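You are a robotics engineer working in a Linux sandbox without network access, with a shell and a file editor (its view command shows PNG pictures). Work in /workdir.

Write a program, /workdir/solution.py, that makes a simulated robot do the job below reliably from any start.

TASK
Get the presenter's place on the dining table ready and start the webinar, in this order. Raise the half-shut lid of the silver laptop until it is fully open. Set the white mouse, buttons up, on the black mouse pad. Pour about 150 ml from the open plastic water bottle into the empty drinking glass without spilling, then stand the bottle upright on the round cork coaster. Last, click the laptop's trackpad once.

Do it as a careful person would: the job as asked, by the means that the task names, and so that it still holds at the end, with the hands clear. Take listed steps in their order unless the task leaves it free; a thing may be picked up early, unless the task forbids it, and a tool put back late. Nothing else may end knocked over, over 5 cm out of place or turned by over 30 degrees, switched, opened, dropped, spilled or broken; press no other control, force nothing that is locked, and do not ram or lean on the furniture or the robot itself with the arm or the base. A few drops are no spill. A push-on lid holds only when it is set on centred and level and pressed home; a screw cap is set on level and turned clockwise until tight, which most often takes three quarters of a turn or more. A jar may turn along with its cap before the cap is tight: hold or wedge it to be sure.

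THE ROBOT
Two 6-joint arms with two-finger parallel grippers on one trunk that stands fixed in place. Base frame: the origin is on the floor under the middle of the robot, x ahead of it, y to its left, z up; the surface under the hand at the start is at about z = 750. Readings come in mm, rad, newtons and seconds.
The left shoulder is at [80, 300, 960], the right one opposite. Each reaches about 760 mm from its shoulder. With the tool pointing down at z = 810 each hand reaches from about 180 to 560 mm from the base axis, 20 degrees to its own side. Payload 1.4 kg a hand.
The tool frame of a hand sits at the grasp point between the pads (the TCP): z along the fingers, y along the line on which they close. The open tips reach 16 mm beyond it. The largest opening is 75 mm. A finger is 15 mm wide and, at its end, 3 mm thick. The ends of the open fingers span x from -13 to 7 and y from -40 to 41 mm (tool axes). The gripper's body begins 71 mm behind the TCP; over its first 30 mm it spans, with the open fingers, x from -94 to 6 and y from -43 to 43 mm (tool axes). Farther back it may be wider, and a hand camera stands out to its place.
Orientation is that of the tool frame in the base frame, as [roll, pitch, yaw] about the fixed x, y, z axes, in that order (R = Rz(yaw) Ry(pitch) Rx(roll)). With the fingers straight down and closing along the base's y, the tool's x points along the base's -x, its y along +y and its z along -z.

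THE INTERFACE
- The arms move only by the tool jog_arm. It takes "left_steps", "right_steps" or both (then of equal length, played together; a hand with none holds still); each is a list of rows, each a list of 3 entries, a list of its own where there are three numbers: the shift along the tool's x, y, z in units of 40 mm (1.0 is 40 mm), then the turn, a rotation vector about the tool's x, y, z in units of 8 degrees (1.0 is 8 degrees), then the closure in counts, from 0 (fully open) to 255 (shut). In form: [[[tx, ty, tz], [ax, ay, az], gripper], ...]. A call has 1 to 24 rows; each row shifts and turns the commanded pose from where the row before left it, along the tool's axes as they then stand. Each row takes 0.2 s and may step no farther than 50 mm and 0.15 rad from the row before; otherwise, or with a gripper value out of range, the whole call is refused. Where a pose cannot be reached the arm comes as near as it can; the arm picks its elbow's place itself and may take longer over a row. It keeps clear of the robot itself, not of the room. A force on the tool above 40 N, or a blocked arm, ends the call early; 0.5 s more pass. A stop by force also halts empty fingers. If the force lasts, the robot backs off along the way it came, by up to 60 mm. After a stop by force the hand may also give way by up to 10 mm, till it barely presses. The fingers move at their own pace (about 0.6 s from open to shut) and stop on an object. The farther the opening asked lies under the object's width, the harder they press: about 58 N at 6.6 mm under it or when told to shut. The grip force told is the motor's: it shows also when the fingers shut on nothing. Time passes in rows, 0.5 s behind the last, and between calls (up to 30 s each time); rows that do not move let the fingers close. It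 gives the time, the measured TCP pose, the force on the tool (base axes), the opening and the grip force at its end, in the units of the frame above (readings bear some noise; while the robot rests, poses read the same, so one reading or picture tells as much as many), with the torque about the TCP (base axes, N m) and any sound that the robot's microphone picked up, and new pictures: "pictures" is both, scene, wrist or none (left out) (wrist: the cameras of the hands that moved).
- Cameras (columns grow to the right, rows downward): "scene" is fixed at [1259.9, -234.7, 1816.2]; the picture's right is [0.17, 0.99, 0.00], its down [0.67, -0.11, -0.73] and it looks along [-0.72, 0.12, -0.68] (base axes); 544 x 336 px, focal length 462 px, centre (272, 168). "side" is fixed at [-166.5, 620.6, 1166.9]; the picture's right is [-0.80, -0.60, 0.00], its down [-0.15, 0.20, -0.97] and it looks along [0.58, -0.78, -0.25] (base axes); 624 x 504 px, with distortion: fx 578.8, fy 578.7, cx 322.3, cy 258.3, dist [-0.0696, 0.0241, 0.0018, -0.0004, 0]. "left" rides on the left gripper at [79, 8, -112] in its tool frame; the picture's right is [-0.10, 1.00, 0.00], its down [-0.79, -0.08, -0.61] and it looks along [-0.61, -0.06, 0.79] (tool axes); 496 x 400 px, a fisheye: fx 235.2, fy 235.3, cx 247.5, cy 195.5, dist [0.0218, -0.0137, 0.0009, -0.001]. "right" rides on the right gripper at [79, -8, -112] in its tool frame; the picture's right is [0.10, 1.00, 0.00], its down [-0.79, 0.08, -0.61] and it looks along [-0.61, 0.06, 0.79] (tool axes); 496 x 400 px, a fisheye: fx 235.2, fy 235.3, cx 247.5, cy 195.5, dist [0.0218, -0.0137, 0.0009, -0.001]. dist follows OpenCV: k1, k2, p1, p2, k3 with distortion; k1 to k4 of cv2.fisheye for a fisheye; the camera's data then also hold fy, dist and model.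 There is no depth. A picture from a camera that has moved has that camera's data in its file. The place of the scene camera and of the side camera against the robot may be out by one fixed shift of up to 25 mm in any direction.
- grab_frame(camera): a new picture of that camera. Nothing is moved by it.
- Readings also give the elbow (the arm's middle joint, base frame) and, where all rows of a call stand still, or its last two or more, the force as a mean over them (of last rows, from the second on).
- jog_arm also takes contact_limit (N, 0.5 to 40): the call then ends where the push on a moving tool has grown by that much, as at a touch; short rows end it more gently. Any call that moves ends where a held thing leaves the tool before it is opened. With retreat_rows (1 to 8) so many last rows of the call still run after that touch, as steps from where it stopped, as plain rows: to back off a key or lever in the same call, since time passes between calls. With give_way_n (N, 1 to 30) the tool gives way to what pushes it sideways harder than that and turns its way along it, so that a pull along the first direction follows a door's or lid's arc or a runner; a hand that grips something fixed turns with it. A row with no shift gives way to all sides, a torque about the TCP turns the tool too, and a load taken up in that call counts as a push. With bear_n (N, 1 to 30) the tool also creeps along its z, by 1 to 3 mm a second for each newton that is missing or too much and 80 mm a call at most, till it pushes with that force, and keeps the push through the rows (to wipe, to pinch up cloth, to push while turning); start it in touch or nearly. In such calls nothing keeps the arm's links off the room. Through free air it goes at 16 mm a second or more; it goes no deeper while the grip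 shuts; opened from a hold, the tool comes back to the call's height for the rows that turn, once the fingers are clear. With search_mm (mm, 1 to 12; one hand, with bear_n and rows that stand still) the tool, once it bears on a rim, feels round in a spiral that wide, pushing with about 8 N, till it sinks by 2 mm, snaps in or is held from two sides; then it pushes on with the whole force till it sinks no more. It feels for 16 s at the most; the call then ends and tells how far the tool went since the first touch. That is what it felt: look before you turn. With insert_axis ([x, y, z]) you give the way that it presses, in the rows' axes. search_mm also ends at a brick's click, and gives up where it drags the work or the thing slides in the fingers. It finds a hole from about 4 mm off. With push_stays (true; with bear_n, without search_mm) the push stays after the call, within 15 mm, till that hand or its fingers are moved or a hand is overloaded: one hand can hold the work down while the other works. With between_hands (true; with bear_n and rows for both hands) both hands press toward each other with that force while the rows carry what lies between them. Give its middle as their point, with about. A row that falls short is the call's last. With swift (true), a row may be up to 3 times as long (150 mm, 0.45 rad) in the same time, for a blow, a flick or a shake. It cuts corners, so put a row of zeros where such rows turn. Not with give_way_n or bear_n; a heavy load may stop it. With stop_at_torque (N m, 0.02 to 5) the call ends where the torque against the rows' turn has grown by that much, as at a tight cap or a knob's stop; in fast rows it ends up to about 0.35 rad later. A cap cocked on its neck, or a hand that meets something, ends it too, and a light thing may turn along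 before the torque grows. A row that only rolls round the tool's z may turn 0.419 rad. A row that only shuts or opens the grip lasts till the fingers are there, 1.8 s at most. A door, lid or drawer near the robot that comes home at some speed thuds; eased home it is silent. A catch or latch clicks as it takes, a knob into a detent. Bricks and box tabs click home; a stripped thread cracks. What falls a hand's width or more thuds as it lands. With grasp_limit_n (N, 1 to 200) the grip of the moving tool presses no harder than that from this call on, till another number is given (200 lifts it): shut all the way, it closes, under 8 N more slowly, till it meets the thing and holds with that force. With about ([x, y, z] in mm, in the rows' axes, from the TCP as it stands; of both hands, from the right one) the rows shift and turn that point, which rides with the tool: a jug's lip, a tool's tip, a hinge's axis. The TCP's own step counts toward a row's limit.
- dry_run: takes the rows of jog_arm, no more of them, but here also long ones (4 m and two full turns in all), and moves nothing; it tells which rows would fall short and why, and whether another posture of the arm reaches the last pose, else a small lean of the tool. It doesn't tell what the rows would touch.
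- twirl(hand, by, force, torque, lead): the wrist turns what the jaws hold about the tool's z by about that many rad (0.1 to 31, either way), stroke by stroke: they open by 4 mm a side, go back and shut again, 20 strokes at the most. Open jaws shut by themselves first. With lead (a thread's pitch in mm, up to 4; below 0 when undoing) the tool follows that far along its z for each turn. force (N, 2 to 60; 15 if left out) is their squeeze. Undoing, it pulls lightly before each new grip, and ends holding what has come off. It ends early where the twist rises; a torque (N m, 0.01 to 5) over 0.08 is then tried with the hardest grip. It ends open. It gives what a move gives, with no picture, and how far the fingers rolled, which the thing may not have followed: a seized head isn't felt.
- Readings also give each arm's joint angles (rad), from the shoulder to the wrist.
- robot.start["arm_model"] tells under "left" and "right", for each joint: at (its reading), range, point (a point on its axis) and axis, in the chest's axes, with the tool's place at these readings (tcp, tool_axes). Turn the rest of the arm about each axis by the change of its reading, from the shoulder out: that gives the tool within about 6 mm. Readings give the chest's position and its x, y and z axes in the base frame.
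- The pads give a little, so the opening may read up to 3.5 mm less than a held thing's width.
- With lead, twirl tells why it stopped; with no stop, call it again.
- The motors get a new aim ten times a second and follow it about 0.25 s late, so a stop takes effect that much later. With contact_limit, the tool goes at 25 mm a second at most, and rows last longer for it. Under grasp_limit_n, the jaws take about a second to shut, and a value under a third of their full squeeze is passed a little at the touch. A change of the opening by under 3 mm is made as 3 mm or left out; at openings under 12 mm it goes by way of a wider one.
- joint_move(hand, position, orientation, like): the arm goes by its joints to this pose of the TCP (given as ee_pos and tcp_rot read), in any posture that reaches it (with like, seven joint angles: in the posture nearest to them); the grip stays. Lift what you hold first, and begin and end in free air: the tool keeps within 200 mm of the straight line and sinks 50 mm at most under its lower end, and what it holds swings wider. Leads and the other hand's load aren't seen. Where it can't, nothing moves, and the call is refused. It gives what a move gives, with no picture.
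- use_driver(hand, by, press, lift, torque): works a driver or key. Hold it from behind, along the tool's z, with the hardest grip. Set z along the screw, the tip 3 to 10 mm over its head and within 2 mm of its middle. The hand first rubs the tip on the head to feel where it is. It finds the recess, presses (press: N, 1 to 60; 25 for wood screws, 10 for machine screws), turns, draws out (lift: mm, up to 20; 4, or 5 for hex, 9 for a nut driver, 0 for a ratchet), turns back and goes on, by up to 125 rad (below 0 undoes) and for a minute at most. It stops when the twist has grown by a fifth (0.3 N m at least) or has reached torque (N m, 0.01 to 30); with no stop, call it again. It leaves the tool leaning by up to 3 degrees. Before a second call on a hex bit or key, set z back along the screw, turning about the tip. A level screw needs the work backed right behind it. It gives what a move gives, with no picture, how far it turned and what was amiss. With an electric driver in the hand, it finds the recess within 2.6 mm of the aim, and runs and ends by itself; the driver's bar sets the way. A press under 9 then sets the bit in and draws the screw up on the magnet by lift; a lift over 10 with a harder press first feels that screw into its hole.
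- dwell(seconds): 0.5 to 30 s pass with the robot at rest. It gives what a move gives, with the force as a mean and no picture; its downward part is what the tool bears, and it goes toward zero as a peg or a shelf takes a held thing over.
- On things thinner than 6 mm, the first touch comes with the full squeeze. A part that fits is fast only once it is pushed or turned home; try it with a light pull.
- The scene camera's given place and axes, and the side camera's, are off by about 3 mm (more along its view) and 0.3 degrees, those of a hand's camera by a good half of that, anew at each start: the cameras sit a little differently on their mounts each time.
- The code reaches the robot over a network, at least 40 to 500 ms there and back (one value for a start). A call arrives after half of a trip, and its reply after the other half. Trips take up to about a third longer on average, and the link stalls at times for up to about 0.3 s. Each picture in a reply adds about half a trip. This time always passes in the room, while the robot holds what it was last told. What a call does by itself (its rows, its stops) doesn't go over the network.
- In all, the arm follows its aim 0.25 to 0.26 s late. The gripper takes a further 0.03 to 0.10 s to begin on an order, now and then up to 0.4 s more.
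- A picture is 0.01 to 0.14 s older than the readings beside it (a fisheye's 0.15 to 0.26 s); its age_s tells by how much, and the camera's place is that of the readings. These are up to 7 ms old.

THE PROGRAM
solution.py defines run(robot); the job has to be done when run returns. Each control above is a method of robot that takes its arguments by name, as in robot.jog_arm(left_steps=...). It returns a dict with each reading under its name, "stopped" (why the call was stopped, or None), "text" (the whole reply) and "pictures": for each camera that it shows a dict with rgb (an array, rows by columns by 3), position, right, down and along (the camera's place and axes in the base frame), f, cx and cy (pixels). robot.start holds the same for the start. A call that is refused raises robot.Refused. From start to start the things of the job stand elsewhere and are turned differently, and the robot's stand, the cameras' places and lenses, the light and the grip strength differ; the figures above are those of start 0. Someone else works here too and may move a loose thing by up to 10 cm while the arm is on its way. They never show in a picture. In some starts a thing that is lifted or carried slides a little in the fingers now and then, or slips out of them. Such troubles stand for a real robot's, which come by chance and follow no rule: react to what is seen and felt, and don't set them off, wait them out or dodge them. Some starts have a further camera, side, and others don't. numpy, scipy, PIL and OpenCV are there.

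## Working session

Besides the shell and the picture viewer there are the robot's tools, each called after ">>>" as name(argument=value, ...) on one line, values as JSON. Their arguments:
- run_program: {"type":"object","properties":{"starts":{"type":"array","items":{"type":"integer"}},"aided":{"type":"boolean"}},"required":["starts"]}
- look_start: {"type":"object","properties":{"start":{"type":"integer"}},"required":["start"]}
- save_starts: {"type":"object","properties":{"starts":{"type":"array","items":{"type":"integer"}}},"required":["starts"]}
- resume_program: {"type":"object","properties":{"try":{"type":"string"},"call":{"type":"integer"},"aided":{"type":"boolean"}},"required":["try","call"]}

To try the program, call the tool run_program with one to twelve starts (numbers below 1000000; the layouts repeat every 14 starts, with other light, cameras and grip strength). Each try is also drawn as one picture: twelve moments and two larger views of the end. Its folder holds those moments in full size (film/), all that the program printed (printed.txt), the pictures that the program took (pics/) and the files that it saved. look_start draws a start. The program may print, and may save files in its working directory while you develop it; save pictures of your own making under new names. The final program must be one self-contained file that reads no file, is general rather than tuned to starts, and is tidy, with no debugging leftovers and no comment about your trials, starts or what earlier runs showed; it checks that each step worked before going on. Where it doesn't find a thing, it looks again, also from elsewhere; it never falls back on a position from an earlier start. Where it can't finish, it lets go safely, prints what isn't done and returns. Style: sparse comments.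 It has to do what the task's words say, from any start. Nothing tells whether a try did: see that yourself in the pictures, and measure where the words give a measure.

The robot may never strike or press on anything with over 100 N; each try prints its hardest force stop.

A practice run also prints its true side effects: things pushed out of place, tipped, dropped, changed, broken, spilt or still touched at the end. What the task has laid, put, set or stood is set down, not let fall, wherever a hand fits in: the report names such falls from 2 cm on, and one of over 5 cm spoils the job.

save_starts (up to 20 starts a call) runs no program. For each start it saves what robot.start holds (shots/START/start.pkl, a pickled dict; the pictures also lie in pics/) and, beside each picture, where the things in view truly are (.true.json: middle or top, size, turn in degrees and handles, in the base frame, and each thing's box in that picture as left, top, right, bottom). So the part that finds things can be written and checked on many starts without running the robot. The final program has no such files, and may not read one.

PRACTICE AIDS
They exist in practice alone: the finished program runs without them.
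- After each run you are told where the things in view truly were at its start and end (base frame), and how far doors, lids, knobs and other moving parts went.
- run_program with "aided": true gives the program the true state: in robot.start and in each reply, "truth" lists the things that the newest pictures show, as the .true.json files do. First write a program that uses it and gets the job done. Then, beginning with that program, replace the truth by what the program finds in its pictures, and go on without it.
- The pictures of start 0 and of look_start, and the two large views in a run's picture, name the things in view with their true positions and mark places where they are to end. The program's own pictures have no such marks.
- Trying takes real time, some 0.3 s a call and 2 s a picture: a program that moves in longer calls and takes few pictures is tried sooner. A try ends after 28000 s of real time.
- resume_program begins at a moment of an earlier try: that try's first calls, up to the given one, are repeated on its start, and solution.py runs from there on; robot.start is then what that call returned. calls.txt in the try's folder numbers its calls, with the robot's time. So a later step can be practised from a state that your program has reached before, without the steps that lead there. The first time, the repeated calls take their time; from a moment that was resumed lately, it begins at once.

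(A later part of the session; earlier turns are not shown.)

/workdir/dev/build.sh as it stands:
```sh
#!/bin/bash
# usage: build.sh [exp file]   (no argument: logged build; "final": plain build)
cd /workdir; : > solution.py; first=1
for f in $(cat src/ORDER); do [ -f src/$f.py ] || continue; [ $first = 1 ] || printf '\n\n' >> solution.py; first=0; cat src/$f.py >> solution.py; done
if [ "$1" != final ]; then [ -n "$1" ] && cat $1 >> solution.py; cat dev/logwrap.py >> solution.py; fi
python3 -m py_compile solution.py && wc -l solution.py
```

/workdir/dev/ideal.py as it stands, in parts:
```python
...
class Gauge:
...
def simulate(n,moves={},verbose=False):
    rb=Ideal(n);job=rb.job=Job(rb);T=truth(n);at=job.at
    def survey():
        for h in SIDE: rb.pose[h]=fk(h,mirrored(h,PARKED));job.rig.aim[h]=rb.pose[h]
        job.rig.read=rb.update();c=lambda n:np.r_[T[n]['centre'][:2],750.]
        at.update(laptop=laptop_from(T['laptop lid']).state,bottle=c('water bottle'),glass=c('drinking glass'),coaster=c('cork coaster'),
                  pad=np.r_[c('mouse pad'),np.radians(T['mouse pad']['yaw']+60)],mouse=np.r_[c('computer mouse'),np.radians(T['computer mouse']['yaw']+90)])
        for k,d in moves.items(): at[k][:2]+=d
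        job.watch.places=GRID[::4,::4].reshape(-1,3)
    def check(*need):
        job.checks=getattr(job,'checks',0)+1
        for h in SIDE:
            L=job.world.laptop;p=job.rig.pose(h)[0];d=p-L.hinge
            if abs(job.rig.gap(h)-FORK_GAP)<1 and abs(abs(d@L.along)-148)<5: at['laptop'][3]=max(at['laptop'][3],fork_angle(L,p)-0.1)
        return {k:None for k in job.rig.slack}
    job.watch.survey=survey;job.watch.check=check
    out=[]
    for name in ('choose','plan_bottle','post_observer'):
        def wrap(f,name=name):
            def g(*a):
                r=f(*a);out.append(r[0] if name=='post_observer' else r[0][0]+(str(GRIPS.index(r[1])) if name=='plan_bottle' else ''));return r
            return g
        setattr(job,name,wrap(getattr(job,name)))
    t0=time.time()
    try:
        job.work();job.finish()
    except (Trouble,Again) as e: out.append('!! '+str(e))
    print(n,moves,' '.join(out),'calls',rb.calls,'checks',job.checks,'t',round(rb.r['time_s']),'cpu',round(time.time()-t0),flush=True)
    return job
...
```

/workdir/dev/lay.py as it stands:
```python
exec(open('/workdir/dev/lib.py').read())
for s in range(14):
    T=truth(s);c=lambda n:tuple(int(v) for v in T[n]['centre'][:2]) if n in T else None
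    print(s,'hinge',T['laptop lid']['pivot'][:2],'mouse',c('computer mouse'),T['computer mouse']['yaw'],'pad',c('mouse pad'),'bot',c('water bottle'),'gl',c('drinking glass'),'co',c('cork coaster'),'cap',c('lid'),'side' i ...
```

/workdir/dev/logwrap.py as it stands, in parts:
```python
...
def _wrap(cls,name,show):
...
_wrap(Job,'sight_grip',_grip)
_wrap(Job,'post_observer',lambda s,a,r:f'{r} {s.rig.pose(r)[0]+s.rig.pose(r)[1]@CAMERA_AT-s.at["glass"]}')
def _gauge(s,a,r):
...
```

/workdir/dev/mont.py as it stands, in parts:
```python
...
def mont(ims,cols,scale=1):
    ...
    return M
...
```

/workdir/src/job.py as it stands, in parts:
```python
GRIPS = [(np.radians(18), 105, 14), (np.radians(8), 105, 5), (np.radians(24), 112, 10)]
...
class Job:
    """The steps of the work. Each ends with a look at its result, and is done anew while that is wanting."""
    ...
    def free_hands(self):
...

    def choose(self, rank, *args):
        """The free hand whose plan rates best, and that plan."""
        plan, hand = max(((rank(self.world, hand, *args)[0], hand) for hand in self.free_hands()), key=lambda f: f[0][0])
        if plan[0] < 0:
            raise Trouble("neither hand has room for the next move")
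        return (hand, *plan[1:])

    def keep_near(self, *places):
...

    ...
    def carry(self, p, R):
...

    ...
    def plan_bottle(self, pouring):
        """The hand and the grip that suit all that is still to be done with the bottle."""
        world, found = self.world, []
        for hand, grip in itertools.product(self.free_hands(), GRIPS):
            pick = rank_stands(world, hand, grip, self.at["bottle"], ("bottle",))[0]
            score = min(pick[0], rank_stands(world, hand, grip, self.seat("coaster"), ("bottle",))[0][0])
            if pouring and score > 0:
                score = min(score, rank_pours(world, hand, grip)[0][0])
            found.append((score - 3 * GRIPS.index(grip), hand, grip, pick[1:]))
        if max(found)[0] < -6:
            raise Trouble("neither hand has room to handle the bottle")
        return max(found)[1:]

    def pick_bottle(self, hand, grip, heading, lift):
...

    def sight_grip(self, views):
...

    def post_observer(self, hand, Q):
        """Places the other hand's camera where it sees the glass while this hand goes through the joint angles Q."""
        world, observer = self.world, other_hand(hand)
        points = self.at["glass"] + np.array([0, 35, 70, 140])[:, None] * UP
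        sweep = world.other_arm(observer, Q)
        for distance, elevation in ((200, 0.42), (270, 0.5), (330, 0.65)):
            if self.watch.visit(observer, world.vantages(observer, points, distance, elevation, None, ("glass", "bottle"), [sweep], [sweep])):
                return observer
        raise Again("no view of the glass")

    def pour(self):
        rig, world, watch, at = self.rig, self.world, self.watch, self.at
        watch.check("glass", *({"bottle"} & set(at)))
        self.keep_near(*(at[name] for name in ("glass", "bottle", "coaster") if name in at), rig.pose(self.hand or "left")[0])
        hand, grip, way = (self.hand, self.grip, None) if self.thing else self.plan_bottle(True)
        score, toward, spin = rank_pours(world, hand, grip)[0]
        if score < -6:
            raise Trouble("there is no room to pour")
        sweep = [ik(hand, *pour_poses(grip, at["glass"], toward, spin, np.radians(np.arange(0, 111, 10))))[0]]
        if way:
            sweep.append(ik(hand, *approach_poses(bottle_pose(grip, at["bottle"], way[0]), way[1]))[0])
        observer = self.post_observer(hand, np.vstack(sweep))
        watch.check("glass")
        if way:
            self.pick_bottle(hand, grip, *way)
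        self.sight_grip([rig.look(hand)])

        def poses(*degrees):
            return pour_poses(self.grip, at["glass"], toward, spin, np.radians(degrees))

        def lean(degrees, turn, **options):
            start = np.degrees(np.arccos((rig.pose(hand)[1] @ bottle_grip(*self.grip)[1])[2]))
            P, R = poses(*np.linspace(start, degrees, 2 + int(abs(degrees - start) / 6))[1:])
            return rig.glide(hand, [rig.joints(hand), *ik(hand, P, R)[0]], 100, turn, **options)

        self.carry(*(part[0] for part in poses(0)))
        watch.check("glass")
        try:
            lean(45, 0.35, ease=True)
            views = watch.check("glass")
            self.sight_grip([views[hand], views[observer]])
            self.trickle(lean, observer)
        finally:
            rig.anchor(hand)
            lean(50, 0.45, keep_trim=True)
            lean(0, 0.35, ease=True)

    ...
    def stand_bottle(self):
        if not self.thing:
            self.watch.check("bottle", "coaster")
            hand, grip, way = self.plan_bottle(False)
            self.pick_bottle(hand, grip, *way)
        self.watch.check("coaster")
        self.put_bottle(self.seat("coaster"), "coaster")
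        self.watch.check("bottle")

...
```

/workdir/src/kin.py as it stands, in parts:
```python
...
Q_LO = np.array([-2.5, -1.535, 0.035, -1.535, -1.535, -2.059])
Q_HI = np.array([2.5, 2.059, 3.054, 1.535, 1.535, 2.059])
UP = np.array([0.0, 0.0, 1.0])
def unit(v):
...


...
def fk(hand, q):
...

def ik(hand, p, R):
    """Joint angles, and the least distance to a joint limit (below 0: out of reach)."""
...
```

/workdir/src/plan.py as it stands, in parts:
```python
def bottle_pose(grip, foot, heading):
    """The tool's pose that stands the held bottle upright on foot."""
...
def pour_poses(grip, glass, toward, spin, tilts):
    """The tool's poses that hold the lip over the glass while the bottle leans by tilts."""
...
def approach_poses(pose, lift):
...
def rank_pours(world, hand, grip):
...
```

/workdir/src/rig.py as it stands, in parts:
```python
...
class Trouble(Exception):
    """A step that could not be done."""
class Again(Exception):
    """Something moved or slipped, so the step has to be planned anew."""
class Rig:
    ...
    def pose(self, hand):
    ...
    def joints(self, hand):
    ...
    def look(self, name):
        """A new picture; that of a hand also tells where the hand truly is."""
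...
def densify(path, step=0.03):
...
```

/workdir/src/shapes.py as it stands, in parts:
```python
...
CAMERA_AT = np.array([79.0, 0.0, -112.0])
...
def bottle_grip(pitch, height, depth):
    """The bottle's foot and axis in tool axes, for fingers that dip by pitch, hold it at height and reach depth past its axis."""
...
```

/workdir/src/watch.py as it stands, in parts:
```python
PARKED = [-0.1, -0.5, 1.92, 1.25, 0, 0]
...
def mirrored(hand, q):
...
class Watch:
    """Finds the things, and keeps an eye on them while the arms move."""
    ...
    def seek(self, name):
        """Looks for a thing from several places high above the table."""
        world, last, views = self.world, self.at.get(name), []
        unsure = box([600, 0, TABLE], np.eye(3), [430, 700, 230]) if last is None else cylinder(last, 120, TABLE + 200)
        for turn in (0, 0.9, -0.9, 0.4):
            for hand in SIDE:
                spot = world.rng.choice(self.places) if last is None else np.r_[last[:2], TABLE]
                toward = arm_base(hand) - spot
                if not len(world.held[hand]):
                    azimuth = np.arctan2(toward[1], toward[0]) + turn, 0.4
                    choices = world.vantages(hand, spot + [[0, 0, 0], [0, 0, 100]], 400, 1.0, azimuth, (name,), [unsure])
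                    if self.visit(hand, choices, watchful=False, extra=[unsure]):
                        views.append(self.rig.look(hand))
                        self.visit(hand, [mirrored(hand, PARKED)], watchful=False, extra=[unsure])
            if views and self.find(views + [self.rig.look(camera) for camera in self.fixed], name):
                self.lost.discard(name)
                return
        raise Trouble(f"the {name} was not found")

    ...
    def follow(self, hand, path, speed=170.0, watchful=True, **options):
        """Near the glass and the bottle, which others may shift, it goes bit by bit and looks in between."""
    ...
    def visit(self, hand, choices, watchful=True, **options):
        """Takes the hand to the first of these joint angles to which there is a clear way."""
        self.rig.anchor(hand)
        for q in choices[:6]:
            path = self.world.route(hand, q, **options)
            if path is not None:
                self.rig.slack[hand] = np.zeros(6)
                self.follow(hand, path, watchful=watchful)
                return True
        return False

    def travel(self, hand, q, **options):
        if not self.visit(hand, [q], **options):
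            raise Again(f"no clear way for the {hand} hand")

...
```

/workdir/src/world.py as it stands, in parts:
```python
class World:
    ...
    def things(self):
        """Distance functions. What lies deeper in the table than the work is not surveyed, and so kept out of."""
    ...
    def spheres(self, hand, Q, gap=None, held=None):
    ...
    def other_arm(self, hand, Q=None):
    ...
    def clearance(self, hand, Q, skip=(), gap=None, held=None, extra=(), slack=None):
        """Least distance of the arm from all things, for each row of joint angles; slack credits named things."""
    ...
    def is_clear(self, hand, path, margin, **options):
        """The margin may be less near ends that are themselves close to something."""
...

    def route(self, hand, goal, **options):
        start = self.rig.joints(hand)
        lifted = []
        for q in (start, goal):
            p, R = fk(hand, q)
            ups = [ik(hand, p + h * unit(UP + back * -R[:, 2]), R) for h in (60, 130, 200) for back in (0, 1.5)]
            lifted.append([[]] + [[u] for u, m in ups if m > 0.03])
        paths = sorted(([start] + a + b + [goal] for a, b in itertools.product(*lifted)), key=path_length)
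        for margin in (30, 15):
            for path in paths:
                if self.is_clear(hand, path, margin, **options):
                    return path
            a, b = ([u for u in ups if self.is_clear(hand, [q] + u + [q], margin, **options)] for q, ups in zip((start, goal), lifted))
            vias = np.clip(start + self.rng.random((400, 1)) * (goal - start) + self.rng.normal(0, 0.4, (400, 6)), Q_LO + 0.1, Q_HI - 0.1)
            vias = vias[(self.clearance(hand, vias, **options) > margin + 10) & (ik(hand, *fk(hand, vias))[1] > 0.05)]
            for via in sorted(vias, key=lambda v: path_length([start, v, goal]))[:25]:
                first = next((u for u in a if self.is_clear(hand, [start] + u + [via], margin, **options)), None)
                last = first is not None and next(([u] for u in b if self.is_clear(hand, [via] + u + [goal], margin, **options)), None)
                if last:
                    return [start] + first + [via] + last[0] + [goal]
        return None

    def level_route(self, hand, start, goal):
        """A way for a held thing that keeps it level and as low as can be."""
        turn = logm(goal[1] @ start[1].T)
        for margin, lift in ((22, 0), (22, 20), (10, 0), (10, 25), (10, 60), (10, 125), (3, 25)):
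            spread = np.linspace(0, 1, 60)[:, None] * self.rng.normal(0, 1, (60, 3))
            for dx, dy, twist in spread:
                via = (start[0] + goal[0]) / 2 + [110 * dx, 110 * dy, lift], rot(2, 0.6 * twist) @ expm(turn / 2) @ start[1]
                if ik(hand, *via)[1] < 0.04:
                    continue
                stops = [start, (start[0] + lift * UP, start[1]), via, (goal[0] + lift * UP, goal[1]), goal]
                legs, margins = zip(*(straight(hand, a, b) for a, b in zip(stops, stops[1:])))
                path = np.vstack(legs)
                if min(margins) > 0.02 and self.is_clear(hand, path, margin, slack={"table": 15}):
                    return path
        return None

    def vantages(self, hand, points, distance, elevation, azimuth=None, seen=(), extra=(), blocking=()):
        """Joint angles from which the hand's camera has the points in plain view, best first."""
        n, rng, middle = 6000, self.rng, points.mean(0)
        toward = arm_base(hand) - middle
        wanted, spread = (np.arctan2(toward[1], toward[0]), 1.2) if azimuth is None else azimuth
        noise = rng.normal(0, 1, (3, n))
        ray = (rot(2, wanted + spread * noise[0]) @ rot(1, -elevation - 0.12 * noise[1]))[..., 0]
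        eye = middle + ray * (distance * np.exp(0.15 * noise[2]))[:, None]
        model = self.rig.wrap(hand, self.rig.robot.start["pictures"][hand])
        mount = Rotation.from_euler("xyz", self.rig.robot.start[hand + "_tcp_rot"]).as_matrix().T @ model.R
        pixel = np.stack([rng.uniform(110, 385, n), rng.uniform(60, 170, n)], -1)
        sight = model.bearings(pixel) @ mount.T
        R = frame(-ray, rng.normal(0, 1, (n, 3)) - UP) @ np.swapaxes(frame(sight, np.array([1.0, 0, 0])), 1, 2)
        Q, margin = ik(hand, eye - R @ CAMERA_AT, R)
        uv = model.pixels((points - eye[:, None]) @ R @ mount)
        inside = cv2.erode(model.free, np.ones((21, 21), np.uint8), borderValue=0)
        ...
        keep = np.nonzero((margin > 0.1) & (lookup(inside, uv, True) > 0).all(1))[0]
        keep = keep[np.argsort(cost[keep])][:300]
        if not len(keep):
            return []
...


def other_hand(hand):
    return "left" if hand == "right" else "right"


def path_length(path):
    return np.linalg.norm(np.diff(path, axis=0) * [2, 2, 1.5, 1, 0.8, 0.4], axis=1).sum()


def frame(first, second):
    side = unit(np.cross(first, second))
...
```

```bash
cd /workdir; export OMP_NUM_THREADS=1 OPENBLAS_NUM_THREADS=1; python3 - <<'EOF'
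s=open('src/job.py').read()
s=s.replace('''        plan, hand = max(((rank(self.world, hand, *args)[0], hand) for hand in self.free_hands()), key=lambda f: f[0][0])
        if plan[0] < 0:
            raise Trouble("neither hand has room for the next move")
        return (hand, *plan[1:])
''','''        plans = [(score, hand, *plan) for hand in self.free_hands() for score, *plan in rank(self.world, hand, *args) if score > 0]
        if not plans:
            raise Trouble("neither hand has room for the next move")
        return max(plans, key=lambda plan: plan[0])[1:]
''')
open('src/job.py','w').write(s)
EOF
cat > dev/all.sh <<'EOF'
#!/bin/bash
cd /workdir; export OMP_NUM_THREADS=1 OPENBLAS_NUM_THREADS=1
(python3 dev/ideal.py 0 1 2 3 4 5 6 > /tmp/o1 2>&1 &  python3 dev/ideal.py 7 8 9 10 11 12 13 > /tmp/o2 2>&1; wait); cat /tmp/o1 /tmp/o2 | grep -v resisted | cut -c1-200 | uniq -c
EOF
chmod +x dev/all.sh; dev/all.sh; python3 dev/lay.py
```

```text
      1 0 {} l l r0 l l calls 100 checks 27 t 190 cpu 4
      1 1 {} l r r1 l l calls 100 checks 27 t 186 cpu 5
      1 2 {} l l l0 r l calls 104 checks 28 t 203 cpu 7
     10 Trying anew to pour the water: no view of the glass
      1 3 {} l l r0 r0 r0 r0 r0 r0 r0 r0 r0 r0 !! too many attempts to pour the water calls 49 checks 20 t 87 cpu 26
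      1 /workdir/src/job.py:273: RuntimeWarning: invalid value encountered in arccos
      1   start = np.degrees(np.arccos((rig.pose(hand)[1] @ bottle_grip(*self.grip)[1])[2]))
      1 Traceback (most recent call last):
      1   File "/workdir/src/job.py", line 280, in pour
      1     lean(45, 0.35, ease=True)
      1     ~~~~^^^^^^^^^^^^^^^^^^^^^
      1   File "/workdir/src/job.py", line 274, in lean
      1     P, R = poses(*np.linspace(start, degrees, 2 + int(abs(degrees - start) / 6))[1:])
      1                                                   ~~~^^^^^^^^^^^^^^^^^^^^^^^^^^
      1 ValueError: cannot convert float NaN to integer
      1 
      1 During handling of the above exception, another exception occurred:
      1 
      1 Traceback (most recent call last):
      1   File "/workdir/dev/ideal.py", line 72, in <module>
      1     for n in sys.argv[1:]: simulate(int(n))
      1                            ~~~~~~~~^^^^^^^^
      1   File "/workdir/dev/ideal.py", line 67, in simulate
      1     job.work();job.finish()
      1     ~~~~~~~~^^
      1   File "/workdir/src/job.py", line 46, in work
      1     step()
      1     ~~~~^^
      1   File "/workdir/src/job.py", line 286, in pour
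      1     lean(50, 0.45, keep_trim=True)
      1     ~~~~^^^^^^^^^^^^^^^^^^^^^^^^^^
      1   File "/workdir/src/job.py", line 274, in lean
      1     P, R = poses(*np.linspace(start, degrees, 2 + int(abs(degrees - start) / 6))[1:])
      1                                                   ~~~^^^^^^^^^^^^^^^^^^^^^^^^^^
      1 ValueError: cannot convert float NaN to integer
     10 Trying anew to pour the water: no view of the glass
      1 7 {} l l r0 r0 r0 r0 r0 r0 r0 r0 r0 r0 !! too many attempts to pour the water calls 49 checks 21 t 80 cpu 21
      2 Trying anew to pour the water: no view of the glass
      1 8 {} l l r0 r0 r0 l l calls 107 checks 31 t 200 cpu 14
      1 9 {} l l r0 l l calls 98 checks 25 t 176 cpu 3
      1 10 {} l l l0 r l calls 100 checks 25 t 186 cpu 5
      1 11 {} l l r0 l l calls 102 checks 28 t 191 cpu 6
      1 12 {} l r r0 l l calls 102 checks 28 t 201 cpu 3
     10 Trying anew to set the mouse on its pad: no clear way for the left hand
      1 13 {} l l l l l l l l l l l !! too many attempts to set the mouse on its pad calls 43 checks 15 t 63 cpu 7
0 hinge [560.0, -4.0] mouse (275, -55) -47.0 pad (324, 152) bot (566, -298) gl (282, -175) co (371, -409) cap (550, -450) True
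1 hinge [646.0, 216.0] mouse (474, -14) 156.0 pad (370, 160) bot (735, 30) gl (614, -158) co (758, -232) cap None True
2 hinge [510.0, 96.0] mouse (240, 8) 126.0 pad (274, 252) bot (451, -99) gl (242, -152) co (348, -339) cap (500, -350) True
3 hinge [560.0, 46.0] mouse (271, -9) 160.0 pad (324, 202) bot (470, -98) gl (464, -214) co (412, -329) cap (550, -400) True
4 hinge [610.0, 46.0] mouse (326, -26) -59.0 pad (374, 202) bot (532, -190) gl (340, -179) co (349, -312) cap None True
5 hinge [610.0, 46.0] mouse (334, -76) 81.0 pad (374, 202) bot (526, -135) gl (353, -187) co (422, -397) cap (600, -400) True
6 hinge [560.0, -4.0] mouse (275, -92) 54.0 pad (324, 152) bot (556, -306) gl (425, -151) co (310, -366) cap (550, -450) True
7 hinge [610.0, 96.0] mouse (383, 31) 98.0 pad (374, 252) bot (586, -198) gl (465, -70) co (379, -219) cap (600, -350) True
8 hinge [560.0, 46.0] mouse (268, 0) 167.0 pad (324, 202) bot (574, -183) gl (406, -123) co (384, -264) cap None True
9 hinge [660.0, 46.0] mouse (427, -6) -104.0 pad (424, 202) bot (599, -141) gl (402, -96) co (550, -287) cap (650, -400) True
10 hinge [560.0, 96.0] mouse (303, 6) 23.0 pad (324, 252) bot (543, -84) gl (306, -156) co (447, -231) cap (550, -350) True
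11 hinge [560.0, -4.0] mouse (288, -90) -53.0 pad (324, 152) bot (569, -214) gl (399, -211) co (418, -393) cap (550, -450) True
12 hinge [610.0, 46.0] mouse (351, -46) -114.0 pad (374, 202) bot (543, -122) gl (319, -156) co (561, -316) cap (600, -400) True
13 hinge [610.0, 96.0] mouse (347, 22) -86.0 pad (374, 252) bot (556, -56) gl (355, -73) co (334, -254) cap None True
```

```bash
cd /workdir; export OMP_NUM_THREADS=1 OPENBLAS_NUM_THREADS=1; python3 - <<'EOF'
s=open('src/job.py').read()
s=s.replace("start = np.degrees(np.arccos((rig.pose(hand)[1] @ bottle_grip(*self.grip)[1])[2]))","axis = rig.pose(hand)[1] @ bottle_grip(*self.grip)[1]\n            start = np.degrees(np.arctan2(np.hypot(*axis[:2]), axis[2]))")
open('src/job.py','w').write(s)
EOF
cat > dev/top.py <<'EOF'
def top(world,arms=(),title=''):
    sc=0.6;im=np.full((int(900*sc),int(1100*sc),3),255,np.uint8)
    px=lambda p:(int((550-p[1])*sc),int((850-p[0])*sc))
    X,Y=np.meshgrid(850-np.arange(im.shape[0])/sc,550-np.arange(im.shape[1])/sc,indexing='ij')
    for z,col in((760,(200,200,200)),(850,(130,130,130)),(950,(60,60,60))):
        P=np.stack([X,Y,0*X+z],-1)
        for n,d in world.things().items():
            if n not in('table',): im[d(P)<(0 if n!='lid' else 3)]=col
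    for n in('pad','coaster'):
        cv2.circle(im,px(world.at[n]),int(50*sc),(0,160,255),1)
    for hand,Q,col,held in arms:
        C,r=world.spheres(hand,np.atleast_2d(Q),None,held)
        for c in C:
            for p,rr in zip(c,r): cv2.circle(im,px(p),int(rr*sc),col,1)
    cv2.putText(im,title,(5,15),0,0.5,(0,0,0),1);return im
EOF
cat > dev/a26.py <<'EOF'
__name__='x';exec(open('/workdir/dev/ideal.py').read());exec(open('/workdir/dev/top.py').read())
ims=[]
def po(self,hand,Q):
    world,observer=self.world,other_hand(hand)
    points = self.at["glass"] + np.array([0, 35, 70, 140])[:, None] * UP
    sweep = world.other_arm(observer, Q);A=[(hand,Q[[0,5,9,12,17]],(0,0,255),None)]
    for distance, elevation in ((200, 0.42), (270, 0.5), (330, 0.65)):
        V=world.vantages(observer, points, distance, elevation, None, ("glass", "bottle"), [sweep], [sweep])
        print(len(V),[world.route(observer,q) is not None for q in V[:6]])
        if V: A.append((observer,V[0],(255,0,0),None))
    ims.append(top(world,A));raise Trouble('x')
Job.post_observer=po
for n in (3,7,8): simulate(n)
def tv(self,hand,q,**k):
    if self.world.route(hand,q,**k) is None:
        print(q,self.world.clearance(hand,q),[(n,self.world.clearance(hand,q,skip=[m for m in self.world.things() if m!=n])) for n in self.world.things()])
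        ims.append(top(self.world,[(hand,q,(255,0,0),None)]));raise Trouble('y')
    self.visit(hand,[q],**k)
Watch.travel=tv;simulate(13)
cv2.imwrite('view/a.png',mont(ims,2,1))
EOF
python3 dev/a26.py
```

```text
0 []
0 []
0 []
3 {} l l r0 !! x calls 31 checks 11 t 63 cpu 6
0 []
0 []
0 []
7 {} l l r0 !! x calls 31 checks 12 t 57 cpu 3
0 []
0 []
0 []
8 {} l l r0 !! x calls 31 checks 11 t 63 cpu 6
[-0.609  0.926  0.969  1.369 -0.098 -0.673] [13.599] [('table', array([101.309])), ('beyond', array([120.986])), ('plate', array([120.986])), ('pole', array([120.986])), ('base left', array([120.986])), ('base right', array([120.986])), ('laptop', array([120.986])), ('lid', array([13.599])), ('mouse', array([74.731])), ('wrist rest', array([120.986])), ('bottle', array([47.174])), ('glass', array([24.019]))]
13 {} l l !! y calls 16 checks 6 t 28 cpu 2
```

View /workdir/view/a.png

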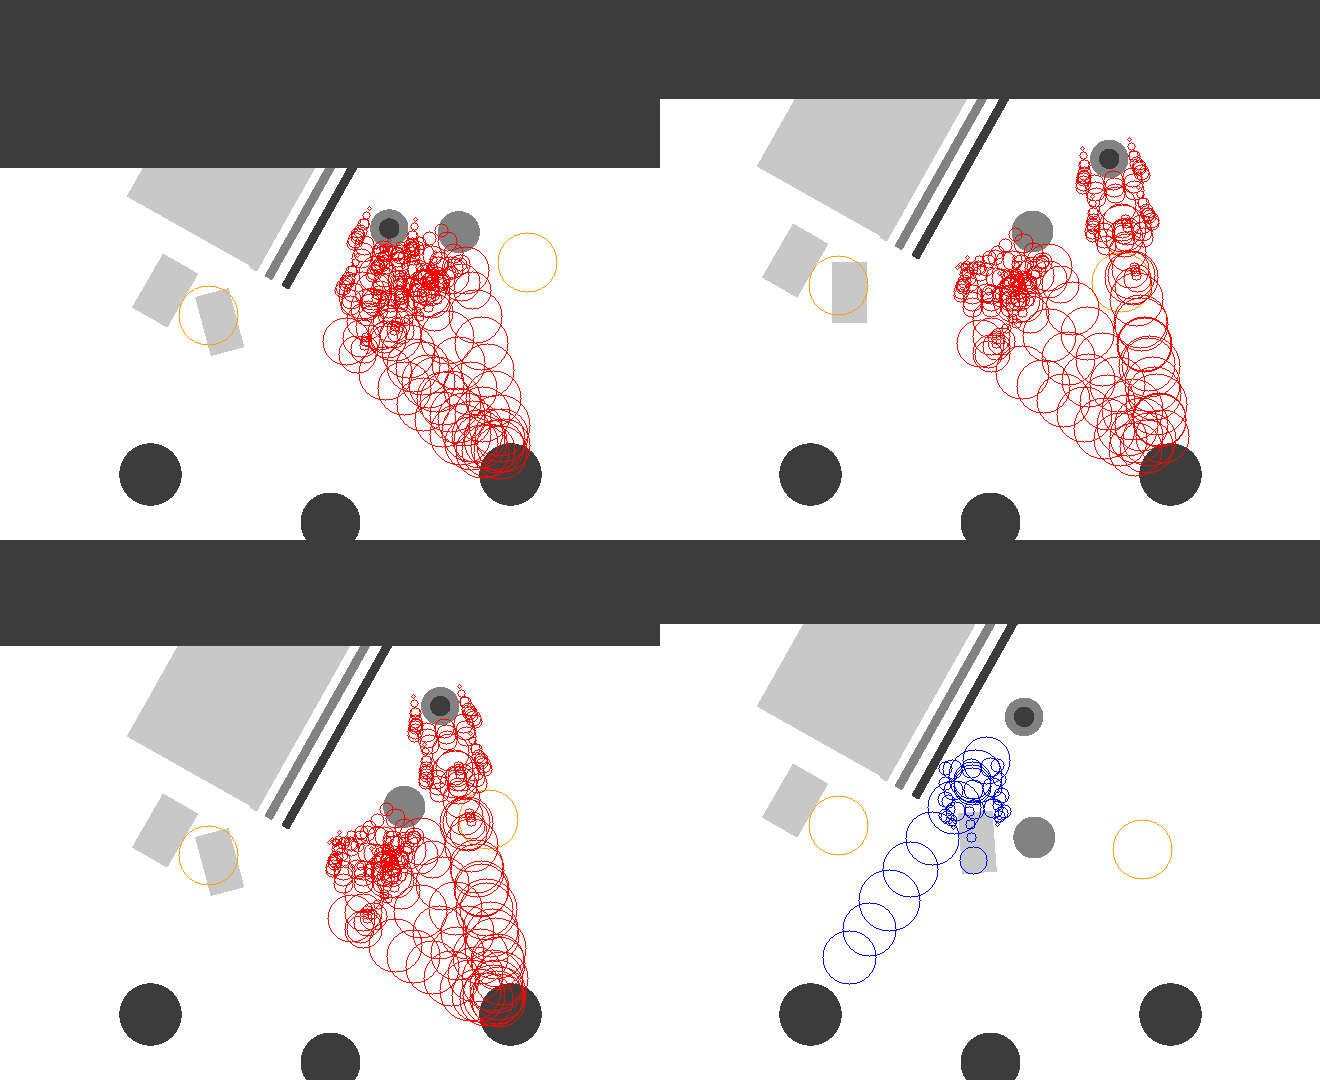

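```bash
cd /workdir; export OMP_NUM_THREADS=1 OPENBLAS_NUM_THREADS=1; python3 - <<'EOF'
s=open('src/world.py').read()
s=s.replace('''    def route(self, hand, goal, **options):
''','''    def escape(self, hand, q, **options):
        """A short way from a tight place into the open."""
        way = [q]
        while len(way) < 10 and self.clearance(hand, way[-1], **options)[0] < 50:
            near = np.clip(way[-1] + 0.07 * unit(self.rng.normal(0, 1, (150, 6))), Q_LO + 0.04, Q_HI - 0.04)
            near = near[ik(hand, *fk(hand, near))[1] > 0.02]
            way.append(near[self.clearance(hand, near, **options).argmax()] if len(near) else q)
        return way[1:]

    def route(self, hand, goal, **options):
''')
s=s.replace('''            lifted.append([[]] + [[u] for u, m in ups if m > 0.03])
        paths = sorted(([start] + a + b + [goal] for''','''            lifted.append([[], self.escape(hand, q, **options)] + [[u] for u, m in ups if m > 0.03])
        paths = sorted(([start] + a + b[::-1] + [goal] for''')
s=s.replace("if self.is_clear(hand, [q] + u + [q], margin, **options)] for q, ups","if self.is_clear(hand, [q] + u + u[::-1] + [q], margin, **options)] for q, ups")
s=s.replace('''next(([u] for u in b if self.is_clear(hand, [via] + u + [goal], margin, **options)), None)
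                if last:
                    return [start] + first + [via] + last[0] + [goal]''','''next((u + [via] for u in b if self.is_clear(hand, [goal] + u + [via], margin, **options)), None)
                if last:
                    return [start] + first + last[::-1] + [goal]''')
a=s.index("        keep = keep[np.argsort(cost[keep])][:300]");b=s.index("def other_hand")
s=s[:a]+'''        keep = keep[np.argsort(cost[keep])][:1200]
        for others in ((), extra) if len(keep) else ():
            keep = keep[self.clearance(hand, Q[keep], extra=others) > 28][:250]
            if not len(keep):
                return []
        line = points[:, None] + np.linspace(0.04, 0.9, 16)[:, None] * (eye[keep][:, None, None] - points[:, None])
        blockers = [d for name, d in self.things().items() if name not in ("table", "beyond", "wrist rest") + tuple(seen)]
        for distance_to in blockers + [self.other_arm(hand), *blocking]:
            cost[keep] += 60 * (distance_to(line).min(2) < 4).mean(1)
        return [(cost[k], Q[k]) for k in keep[np.argsort(cost[keep])]]


'''+s[b:]
s=s.replace('"""Joint angles from which the hand\'s camera has the points in plain view, best first."""','"""Joint angles, each with its cost, from which the hand\'s camera has the points in plain view; best first."""')
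s=s.replace("np.exp(0.15 * noise[2])","np.exp(0.2 * noise[2])").replace("n, rng, middle = 6000,","n, rng, middle = 12000,")
open('src/world.py','w').write(s)

s=open('src/watch.py').read()
s=s.replace("self.visit(hand, [mirrored(hand, PARKED)], watchful","self.visit(hand, [(0, mirrored(hand, PARKED))], watchful")
s=s.replace("for q in choices[:6]:","for _, q in choices[:6]:").replace("if not self.visit(hand, [q], **options)","if not self.visit(hand, [(0, q)], **options)")
s=s.replace("first of these joint angles","first of these vantages")
open('src/watch.py','w').write(s)

s=open('src/job.py').read()
a=s.index("    def post_observer");b=s.index("    def pour(self)")
s=s[:a]+'''    def plan_pour(self, hand, grip, way):
        """Chooses how to pour, and places the other hand's camera where it sees the glass all the while."""
        world, glass, observer, plans = self.world, self.at["glass"], other_hand(hand), []
        points = glass + np.array([0, 35, 70, 125])[:, None] * UP
        for score, toward, spin in rank_pours(world, hand, grip):
            if score > -6 and all(np.cos(toward - plan[1]) < 0.9 or abs(spin - plan[2]) > 1 for plan in plans) and len(plans) < 10:
                Q = ik(hand, *pour_poses(grip, glass, toward, spin, np.radians(np.arange(0, 111, 10))))[0]
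                sight = world.other_arm(observer, Q[4:])
                if way:
                    Q = np.vstack([Q, ik(hand, *approach_poses(bottle_pose(grip, self.at["bottle"], way[0]), way[1]))[0]])
                places = world.vantages(observer, points, 215, 0.4, None, ("glass", "bottle"), [world.other_arm(observer, Q)], [sight])
                plans.append((score - (1.5 * places[0][0] if places else 1000), toward, spin, places))
        for _, toward, spin, places in sorted(plans, key=lambda plan: -plan[0]):
            if self.watch.visit(observer, places):
                return toward, spin
        raise Trouble("there is no room to pour with the glass in view")

'''+s[b:]
a=s.index("        score, toward, spin = rank_pours(world, hand, grip)[0]\n        if score < -6");b=s.index('        watch.check("glass")\n        if way:')
s=s[:a]+'''        toward, spin = self.plan_pour(hand, grip, way)
        observer = other_hand(hand)
'''+s[b:]
open('src/job.py','w').write(s)
s=open('dev/logwrap.py').read()
s=s.replace('''_wrap(Job,'post_observer',lambda s,a,r:f'{r} {s.rig.pose(r)[0]+s.rig.pose(r)[1]@CAMERA_AT-s.at["glass"]}')''','''_wrap(Job,'plan_pour',lambda s,a,r:f'{np.degrees(r)} eye {(lambda p,R:p+R@CAMERA_AT)(*s.rig.pose(other_hand(a[0])))-s.at["glass"]}')''')
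open('dev/logwrap.py','w').write(s)
s=open('dev/ideal.py').read()
s=s.replace("'post_observer')","'plan_pour')").replace("r[0] if name=='post_observer' else","'%s eye%s %.0f'%(np.degrees(r).round(),((lambda p,R:p+R@CAMERA_AT)(*job.rig.pose(other_hand(a[0])))-at['glass']).round(),max(s for s,t,p in rank_pours(job.world,a[0],a[1]) if (t,p)==r)) if name=='plan_pour' else")
open('dev/ideal.py','w').write(s)
EOF
dev/all.sh
```

```text
      1 0 {} l l r0 [ 90. -30.] eye[-138.  193.  172.] 16 l calls 101 checks 28 t 190 cpu 4
      1 1 {} l r r1 !! there is no room to pour with the glass in view calls 31 checks 11 t 57 cpu 3
      1 2 {} l l l0 [240.  45.] eye[ -45. -186.  148.] 20 l calls 102 checks 27 t 195 cpu 8
      1 3 {} l l r0 !! there is no room to pour with the glass in view calls 31 checks 11 t 62 cpu 5
      1 4 {} l l r0 [105. -45.] eye[-63. 219. 138.] 19 l calls 101 checks 27 t 192 cpu 5
      1 5 {} l l r0 [105. -45.] eye[-93. 199. 159.] 19 l calls 103 checks 28 t 192 cpu 4
      1 6 {} l l r0 [120. -45.] eye[-104.  205.  165.] 7 l calls 103 checks 24 t 202 cpu 6
      1 7 {} l l r0 [ 90. -45.] eye[-97. 182. 135.] 20 l calls 101 checks 26 t 187 cpu 4
      1 8 {} l l r0 [105. -45.] eye[-204.   93.  146.] 20 l calls 99 checks 25 t 186 cpu 8
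      1 9 {} l l r0 [105. -45.] eye[-76. 192. 131.] 20 l calls 101 checks 27 t 187 cpu 4
      1 10 {} l l l0 [240.  45.] eye[-118. -179.  145.] 20 l calls 101 checks 26 t 191 cpu 6
      1 11 {} l l r0 [ 90. -45.] eye[-66. 208. 132.] 19 l calls 103 checks 27 t 192 cpu 6
      1 12 {} l r r0 [105. -45.] eye[-32. 209. 161.] 18 l calls 103 checks 29 t 201 cpu 4
      1 Trying anew to set the mouse on its pad: no clear way for the left hand
      1 13 {} l l l r0 [105. -45.] eye[-132.  185.  132.] 19 l calls 105 checks 29 t 200 cpu 6
```

```bash
cd /workdir; export OMP_NUM_THREADS=1 OPENBLAS_NUM_THREADS=1; python3 - <<'EOF'
s=open('src/job.py').read()
a=s.index("    def plan_pour");b=s.index("        def poses(*degrees)")
s=s[:a]+'''    def plan_pour(self):
        """How to pour, and from where the other hand's camera sees the glass all the while."""
        world, glass, observer, plans = self.world, self.at["glass"], other_hand(self.hand), []
        points = glass + np.array([0, 35, 70, 125])[:, None] * UP
        for score, toward, spin in rank_pours(world, self.hand, self.grip):
            if score > -6 and all(np.cos(toward - plan[1]) < 0.9 or abs(spin - plan[2]) > 1 for plan in plans) and len(plans) < 10:
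                Q = ik(self.hand, *pour_poses(self.grip, glass, toward, spin, np.radians(np.arange(0, 111, 10))))[0]
                places = world.vantages(observer, points, 215, 0.4, None, ("glass", "other"), [world.other_arm(observer, Q)], [world.other_arm(observer, Q[4:])])
                plans.append((score - (1.5 * places[0][0] if places else 1000), toward, spin, places))
        if not any(plan[3] for plan in plans):
            raise Trouble("there is no room to pour with the glass in view")
        return max(plans, key=lambda plan: plan[0])[1:]

    def pour(self):
        rig, watch, at = self.rig, self.watch, self.at
        watch.check("glass", *({"bottle"} & set(at)))
        if not self.thing:
            self.keep_near(at["glass"], at["bottle"], at["coaster"])
            self.pick_bottle(*self.plan_bottle(True))
        hand, observer = self.hand, other_hand(self.hand)
        self.keep_near(at["glass"], at["coaster"], rig.pose(hand)[0])
        self.sight_grip([rig.look(hand)])
        toward, spin, places = self.plan_pour()

'''+s[b:]
s=s.replace('''        self.carry(*(part[0] for part in poses(0)))
''','''        self.carry(*(part[0] for part in poses(0)))
        if not watch.visit(observer, places):
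            raise Again("no way to a view of the glass")
''')
s=s.replace("found.append((score - 3 * GRIPS.index(grip), hand, grip, pick[1:]))","found.append((score - 3 * GRIPS.index(grip), hand, grip, *pick[1:]))")
s=s.replace('''            hand, grip, way = self.plan_bottle(False)
            self.pick_bottle(hand, grip, *way)
''','''            self.pick_bottle(*self.plan_bottle(False))
''')
open('src/job.py','w').write(s)
s=open('src/world.py').read()
s=s.replace('''        blockers = [d for name, d in self.things().items() if name not in ("table", "beyond", "wrist rest") + tuple(seen)]
        for distance_to in blockers + [self.other_arm(hand), *blocking]:''','''        things = dict(self.things(), other=self.other_arm(hand))
        for distance_to in [things[name] for name in things if name not in ("table", "beyond", "wrist rest", *seen)] + list(blocking):''')
s=s.replace("self.clearance(hand, Q[keep], extra=others) > 28","self.clearance(hand, Q[keep], {\"other\"} & set(seen), extra=others) > 28")
open('src/world.py','w').write(s)
s=open('dev/logwrap.py').read()
s=s.replace('''{np.degrees(r)} eye {(lambda p,R:p+R@CAMERA_AT)(*s.rig.pose(other_hand(a[0])))-s.at["glass"]}''','''{np.degrees(r[:2])} cost {r[2][0][0]:.1f} eye {(lambda p,R:p+R@CAMERA_AT)(*fk(other_hand(s.hand),r[2][0][1]))-s.at["glass"]}''')
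open('dev/logwrap.py','w').write(s)
s=open('dev/ideal.py').read()
a=s.index("'%s eye%s");b=s.index(" if name=='plan_pour'")
s=s[:a]+"'%s eye%s cost %.0f sc %.0f'%(np.degrees(r[:2]).round(),((lambda p,R:p+R@CAMERA_AT)(*fk(other_hand(job.hand),r[2][0][1]))-at['glass']).round(),r[2][0][0],max(s for s,t,p in rank_pours(job.world,job.hand,job.grip) if (t,p)==r[:2]))"+s[b:]
open('dev/ideal.py','w').write(s)
EOF
dev/all.sh
```

```text
      1 0 {} l l r0 [ 90. -30.] eye[-144.  195.  162.] cost 2 sc 16 l calls 101 checks 27 t 191 cpu 5
      1 1 {} l r r1 [ 90. -75.] eye[-201.  135.  155.] cost 1 sc 22 l calls 102 checks 28 t 192 cpu 6
      1 2 {} l l l0 [240.  45.] eye[ -89. -199.  155.] cost 1 sc 20 l calls 103 checks 26 t 196 cpu 8
     10 Trying anew to stand the bottle on the coaster: no clear way for the left hand
      1 3 {} l l r0 [ 90. -45.] eye[-173.  117.  153.] cost 2 sc 19 !! too many attempts to stand the bottle on the coaster calls 91 checks 24 t 160 cpu 15
      1 4 {} l l r0 [105. -45.] eye[-39. 212. 147.] cost 1 sc 19 l calls 101 checks 26 t 194 cpu 5
      1 5 {} l l r0 [105. -45.] eye[  7. 219. 143.] cost 1 sc 19 l calls 101 checks 27 t 189 cpu 5
      1 6 {} l l r0 [ 90. -45.] eye[-96. 195. 156.] cost 1 sc 20 l calls 102 checks 24 t 195 cpu 6
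      1 7 {} l l r0 [120. -45.] eye[-218.   82.  158.] cost 1 sc 18 l calls 98 checks 24 t 185 cpu 6
      1 8 {} l l r0 [105. -45.] eye[-207.   64.  156.] cost 3 sc 20 l calls 98 checks 23 t 185 cpu 8
      1 9 {} l l r0 [105. -45.] eye[ 10. 223. 136.] cost 1 sc 20 l calls 99 checks 25 t 185 cpu 5
      1 10 {} l l l0 [240.  45.] eye[ -74. -203.  136.] cost 1 sc 20 l calls 99 checks 24 t 188 cpu 6
      1 11 {} l l r0 [ 90. -45.] eye[-179.  145.  115.] cost 2 sc 19 l calls 102 checks 27 t 191 cpu 5
      1 12 {} l r r0 [105. -45.] eye[-113.  175.  147.] cost 1 sc 18 l calls 103 checks 28 t 197 cpu 4
      1 Trying anew to set the mouse on its pad: no clear way for the left hand
      1 13 {} l l l r0 [105. -45.] eye[-121.  190.  132.] cost 1 sc 19 l calls 105 checks 28 t 200 cpu 6
```

```bash
cd /workdir; export OMP_NUM_THREADS=1 OPENBLAS_NUM_THREADS=1; cat > dev/a26.py <<'EOF'
__name__='x';exec(open('/workdir/dev/ideal.py').read());exec(open('/workdir/dev/top.py').read())
ims=[]
def near(w,hand,q):
    th=list(w.things())+['other'];return sorted((round(float(w.clearance(hand,q,skip=[m for m in th if m!=n])[0])),n) for n in th)[:3]
def tv(self,hand,q,**k):
    w=self.world;path=w.route(hand,q,**k)
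    if path is None:
        q0=self.rig.joints(hand);o=other_hand(hand)
        print(q0,near(w,hand,q0),q,near(w,hand,q));print([w.clearance(hand,np.array(e),**k) if e else e for e in (w.escape(hand,q0,**k),w.escape(hand,q,**k))])
        ims.append(top(w,[(hand,q,(255,0,0),None),(hand,q0,(0,150,0),None),(o,self.rig.joints(o),(0,0,255),None)]));raise Trouble('y')
    self.follow(hand,path)
Watch.travel=tv;simulate(3);simulate(13)
cv2.imwrite('view/a.png',mont(ims,2,1))
EOF
python3 dev/a26.py
```

```text
[-0.796  0.7    1.62   0.262  0.048 -1.218] [(31, 'lid'), (42, 'table'), (50, 'glass')] [ 0.1  -0.5   1.92  1.25 -0.   -0.  ] [(53, 'base left'), (53, 'base right'), (53, 'beyond')]
[array([48.841, 65.79 ]), []]
3 {} l l r0 [ 90. -45.] eye[-173.  117.  153.] cost 2 sc 19 !! y calls 82 checks 24 t 148 cpu 9
[ 0.1  -0.5   1.92  1.25  0.   -0.  ] [(53, 'base left'), (53, 'base right'), (53, 'beyond')] [-0.609  0.926  0.969  1.369 -0.098 -0.673] [(14, 'lid'), (24, 'glass'), (47, 'bottle')]
[[], array([20.736, 24.677, 29.374, 32.403, 38.91 , 48.969, 63.541])]
13 {} l l !! y calls 16 checks 6 t 28 cpu 2
```

View /workdir/view/a.png

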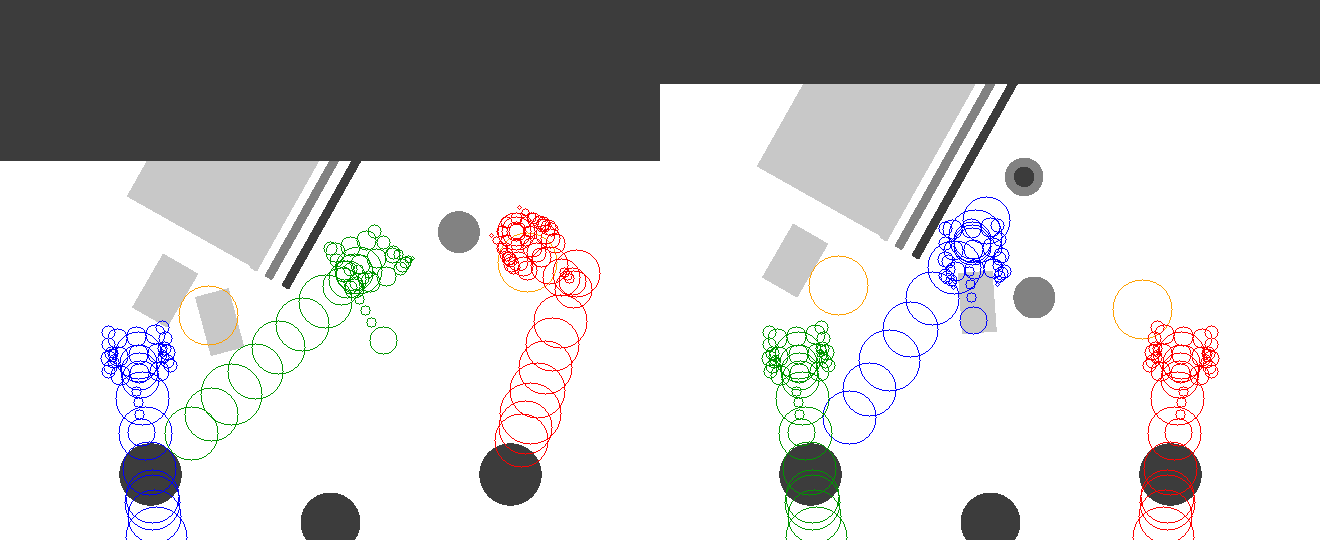

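```bash
cd /workdir; export OMP_NUM_THREADS=1 OPENBLAS_NUM_THREADS=1; python3 - <<'EOF'
s=open('src/world.py').read()
a=s.index("    def route(self");b=s.index("    def level_route")
s=s[:a]+'''    def connect(self, hand, ends, margin, **options):
        """Grows a tree of ways from each of two ends till they meet."""
        trees, (a, b) = [[way] for way in ends], (way[-1] for way in ends)
        for k in range(250):
            target = a + self.rng.random() * (b - a) + self.rng.normal(0, min(0.02 * k, 0.6), 6)
            for tree in trees[::1 - k % 2 * 2]:
                way = min(tree, key=lambda way: np.linalg.norm((way[-1] - target) * [2, 2, 1.5, 1, 0.8, 0.4]))
                steps = densify([way[-1], target], 0.05)
                blocked = (self.clearance(hand, steps, **options) < margin) | (ik(hand, *fk(hand, steps))[1] < 0.03)
                target = steps[max(blocked.argmax() - 2, 0) if blocked.any() else -1]
                tree.append(way + [target])
            if not blocked.any():
                return trees[0][-1] + trees[1][-1][::-1]
        return None

    def route(self, hand, goal, **options):
        start = self.rig.joints(hand)
        if self.is_clear(hand, [start, goal], 32, **options):
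            return [start, goal]
        ends = [[q] + self.escape(hand, q, **options) for q in (start, goal)]
        for margin in (35, 20):
            path = self.connect(hand, ends, margin, **options)
            if path is not None:
                path = densify(path, 0.08)
                for _ in range(60):
                    i, j = np.sort(self.rng.integers(0, len(path), 2))
                    shorter = np.vstack([path[:i], densify(path[[i, j]], 0.08), path[j + 1:]])
                    if j > i + 1 and self.is_clear(hand, shorter, margin - 3, **options):
                        path = shorter
                return ndimage.uniform_filter1d(np.pad(path, ((1, 1), (0, 0)), "edge"), 3, 0, mode="nearest")
        return None

'''+s[b:]
a=s.index("def path_length");b=s.index("def frame")
s=s[:a]+s[b:]
open('src/world.py','w').write(s)
s=open('dev/ideal.py').read()
s=s.replace("    t0=time.time()\n","""    t0=time.time();tight=[]
    def follow(hand,path,*a,**k):
        c=job.world.clearance(hand,densify(path),skip=('beyond',),slack={'table':15});tight.append('%.0f'%c.min()+('*' if c.min()<min(c[0],c[-1],25)-3 else ''));return Watch.follow(job.watch,hand,path,*a,**k)
    job.watch.follow=follow
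""").replace("'cpu',round(time.time()-t0),","'cpu',round(time.time()-t0),' '.join(tight),")
open('dev/ideal.py','w').write(s)
EOF
dev/all.sh
```

```text
      1 0 {} l l r0 [ 90. -30.] eye[-104.  248.  155.] cost 2 sc 16 l calls 99 checks 25 t 188 cpu 6 53 52 27 14* 50 32 23 30 30 25 32 53 139 71 71 53
      2 Trying anew to pour the water: no clear way for the bottle
      1 1 {} l r r1 [ 90. -75.] eye[-161.  160.  153.] cost 1 sc 22 [ 90. -75.] eye[-54. 207. 148.] cost 1 sc 22 [ 90. -75.] eye[-156.  155.  137.] cost 1 sc 22 l calls 103 checks 29 t 193 cpu 14 49 46 53 24 
      1 2 {} l l l0 [240.  45.] eye[ -67. -204.  155.] cost 1 sc 20 l calls 103 checks 27 t 194 cpu 8 53 34 30 20 48 33 20 37 37 20 33 53 134 71 71 53
      1 3 {} l l r0 [ 90. -45.] eye[-209.   85.  149.] cost 2 sc 19 l calls 105 checks 30 t 196 cpu 9 53 53 33 23 50 33 20 34 33 20 32 53 158 71 71 53
      1 4 {} l l r0 [105. -45.] eye[-58. 206. 142.] cost 1 sc 19 l calls 103 checks 26 t 194 cpu 6 53 53 28 22 46 32 20 35 31 20 19 53 152 71 51 53
      1 5 {} l l r0 [105. -45.] eye[-31. 221. 146.] cost 1 sc 19 l calls 100 checks 26 t 189 cpu 5 53 53 34 22 53 33 20 33 38 20 32 53 138 71 51 53
      1 6 {} l l r0 [ 90. -45.] eye[-103.  167.  135.] cost 3 sc 20 l calls 100 checks 24 t 191 cpu 6 53 52 36 25 43 33 20 33 33 20 20 53 122 71 71 53
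      1 7 {} l l r0 [ 90. -45.] eye[-166.  151.  144.] cost 2 sc 20 l calls 100 checks 26 t 186 cpu 5 53 53 32 22 53 33 20 31 34 20 33 53 105 71 51 53
      1 8 {} l l r0 [105. -45.] eye[-196.   52.  146.] cost 2 sc 20 l calls 101 checks 25 t 188 cpu 7 53 53 34 23 50 32 20 33 33 20 32 53 122 71 71 53
      1 9 {} l l r0 [105. -45.] eye[-124.  166.  139.] cost 1 sc 20 l calls 99 checks 25 t 181 cpu 5 53 53 42 24 47 33 20 31 31 20 33 53 134 71 49 53
      1 10 {} l l l0 [240.  45.] eye[-129. -163.  159.] cost 1 sc 20 l calls 101 checks 26 t 187 cpu 6 53 53 35 25 43 33 20 35 35 20 31 53 148 71 71 53
      1 11 {} l l r0 [ 90. -45.] eye[-86. 191. 161.] cost 2 sc 19 l calls 102 checks 25 t 195 cpu 7 53 52 33 21 50 33 20 34 34 20 32 53 169 71 71 53
      1 12 {} l r r0 [105. -45.] eye[-27. 222. 154.] cost 1 sc 18 l calls 103 checks 28 t 197 cpu 5 53 53 41 28 21 32 20 31 31 20 32 53 109 71 51 53
      1 13 {} l l r0 [105. -45.] eye[-124.  164.  136.] cost 2 sc 19 l calls 104 checks 27 t 198 cpu 7 53 53 14 18 40 33 20 32 37 20 17 53 129 71 51 53
```

```bash
cd /workdir; dev/build.sh
```

```text
1757 solution.py
```

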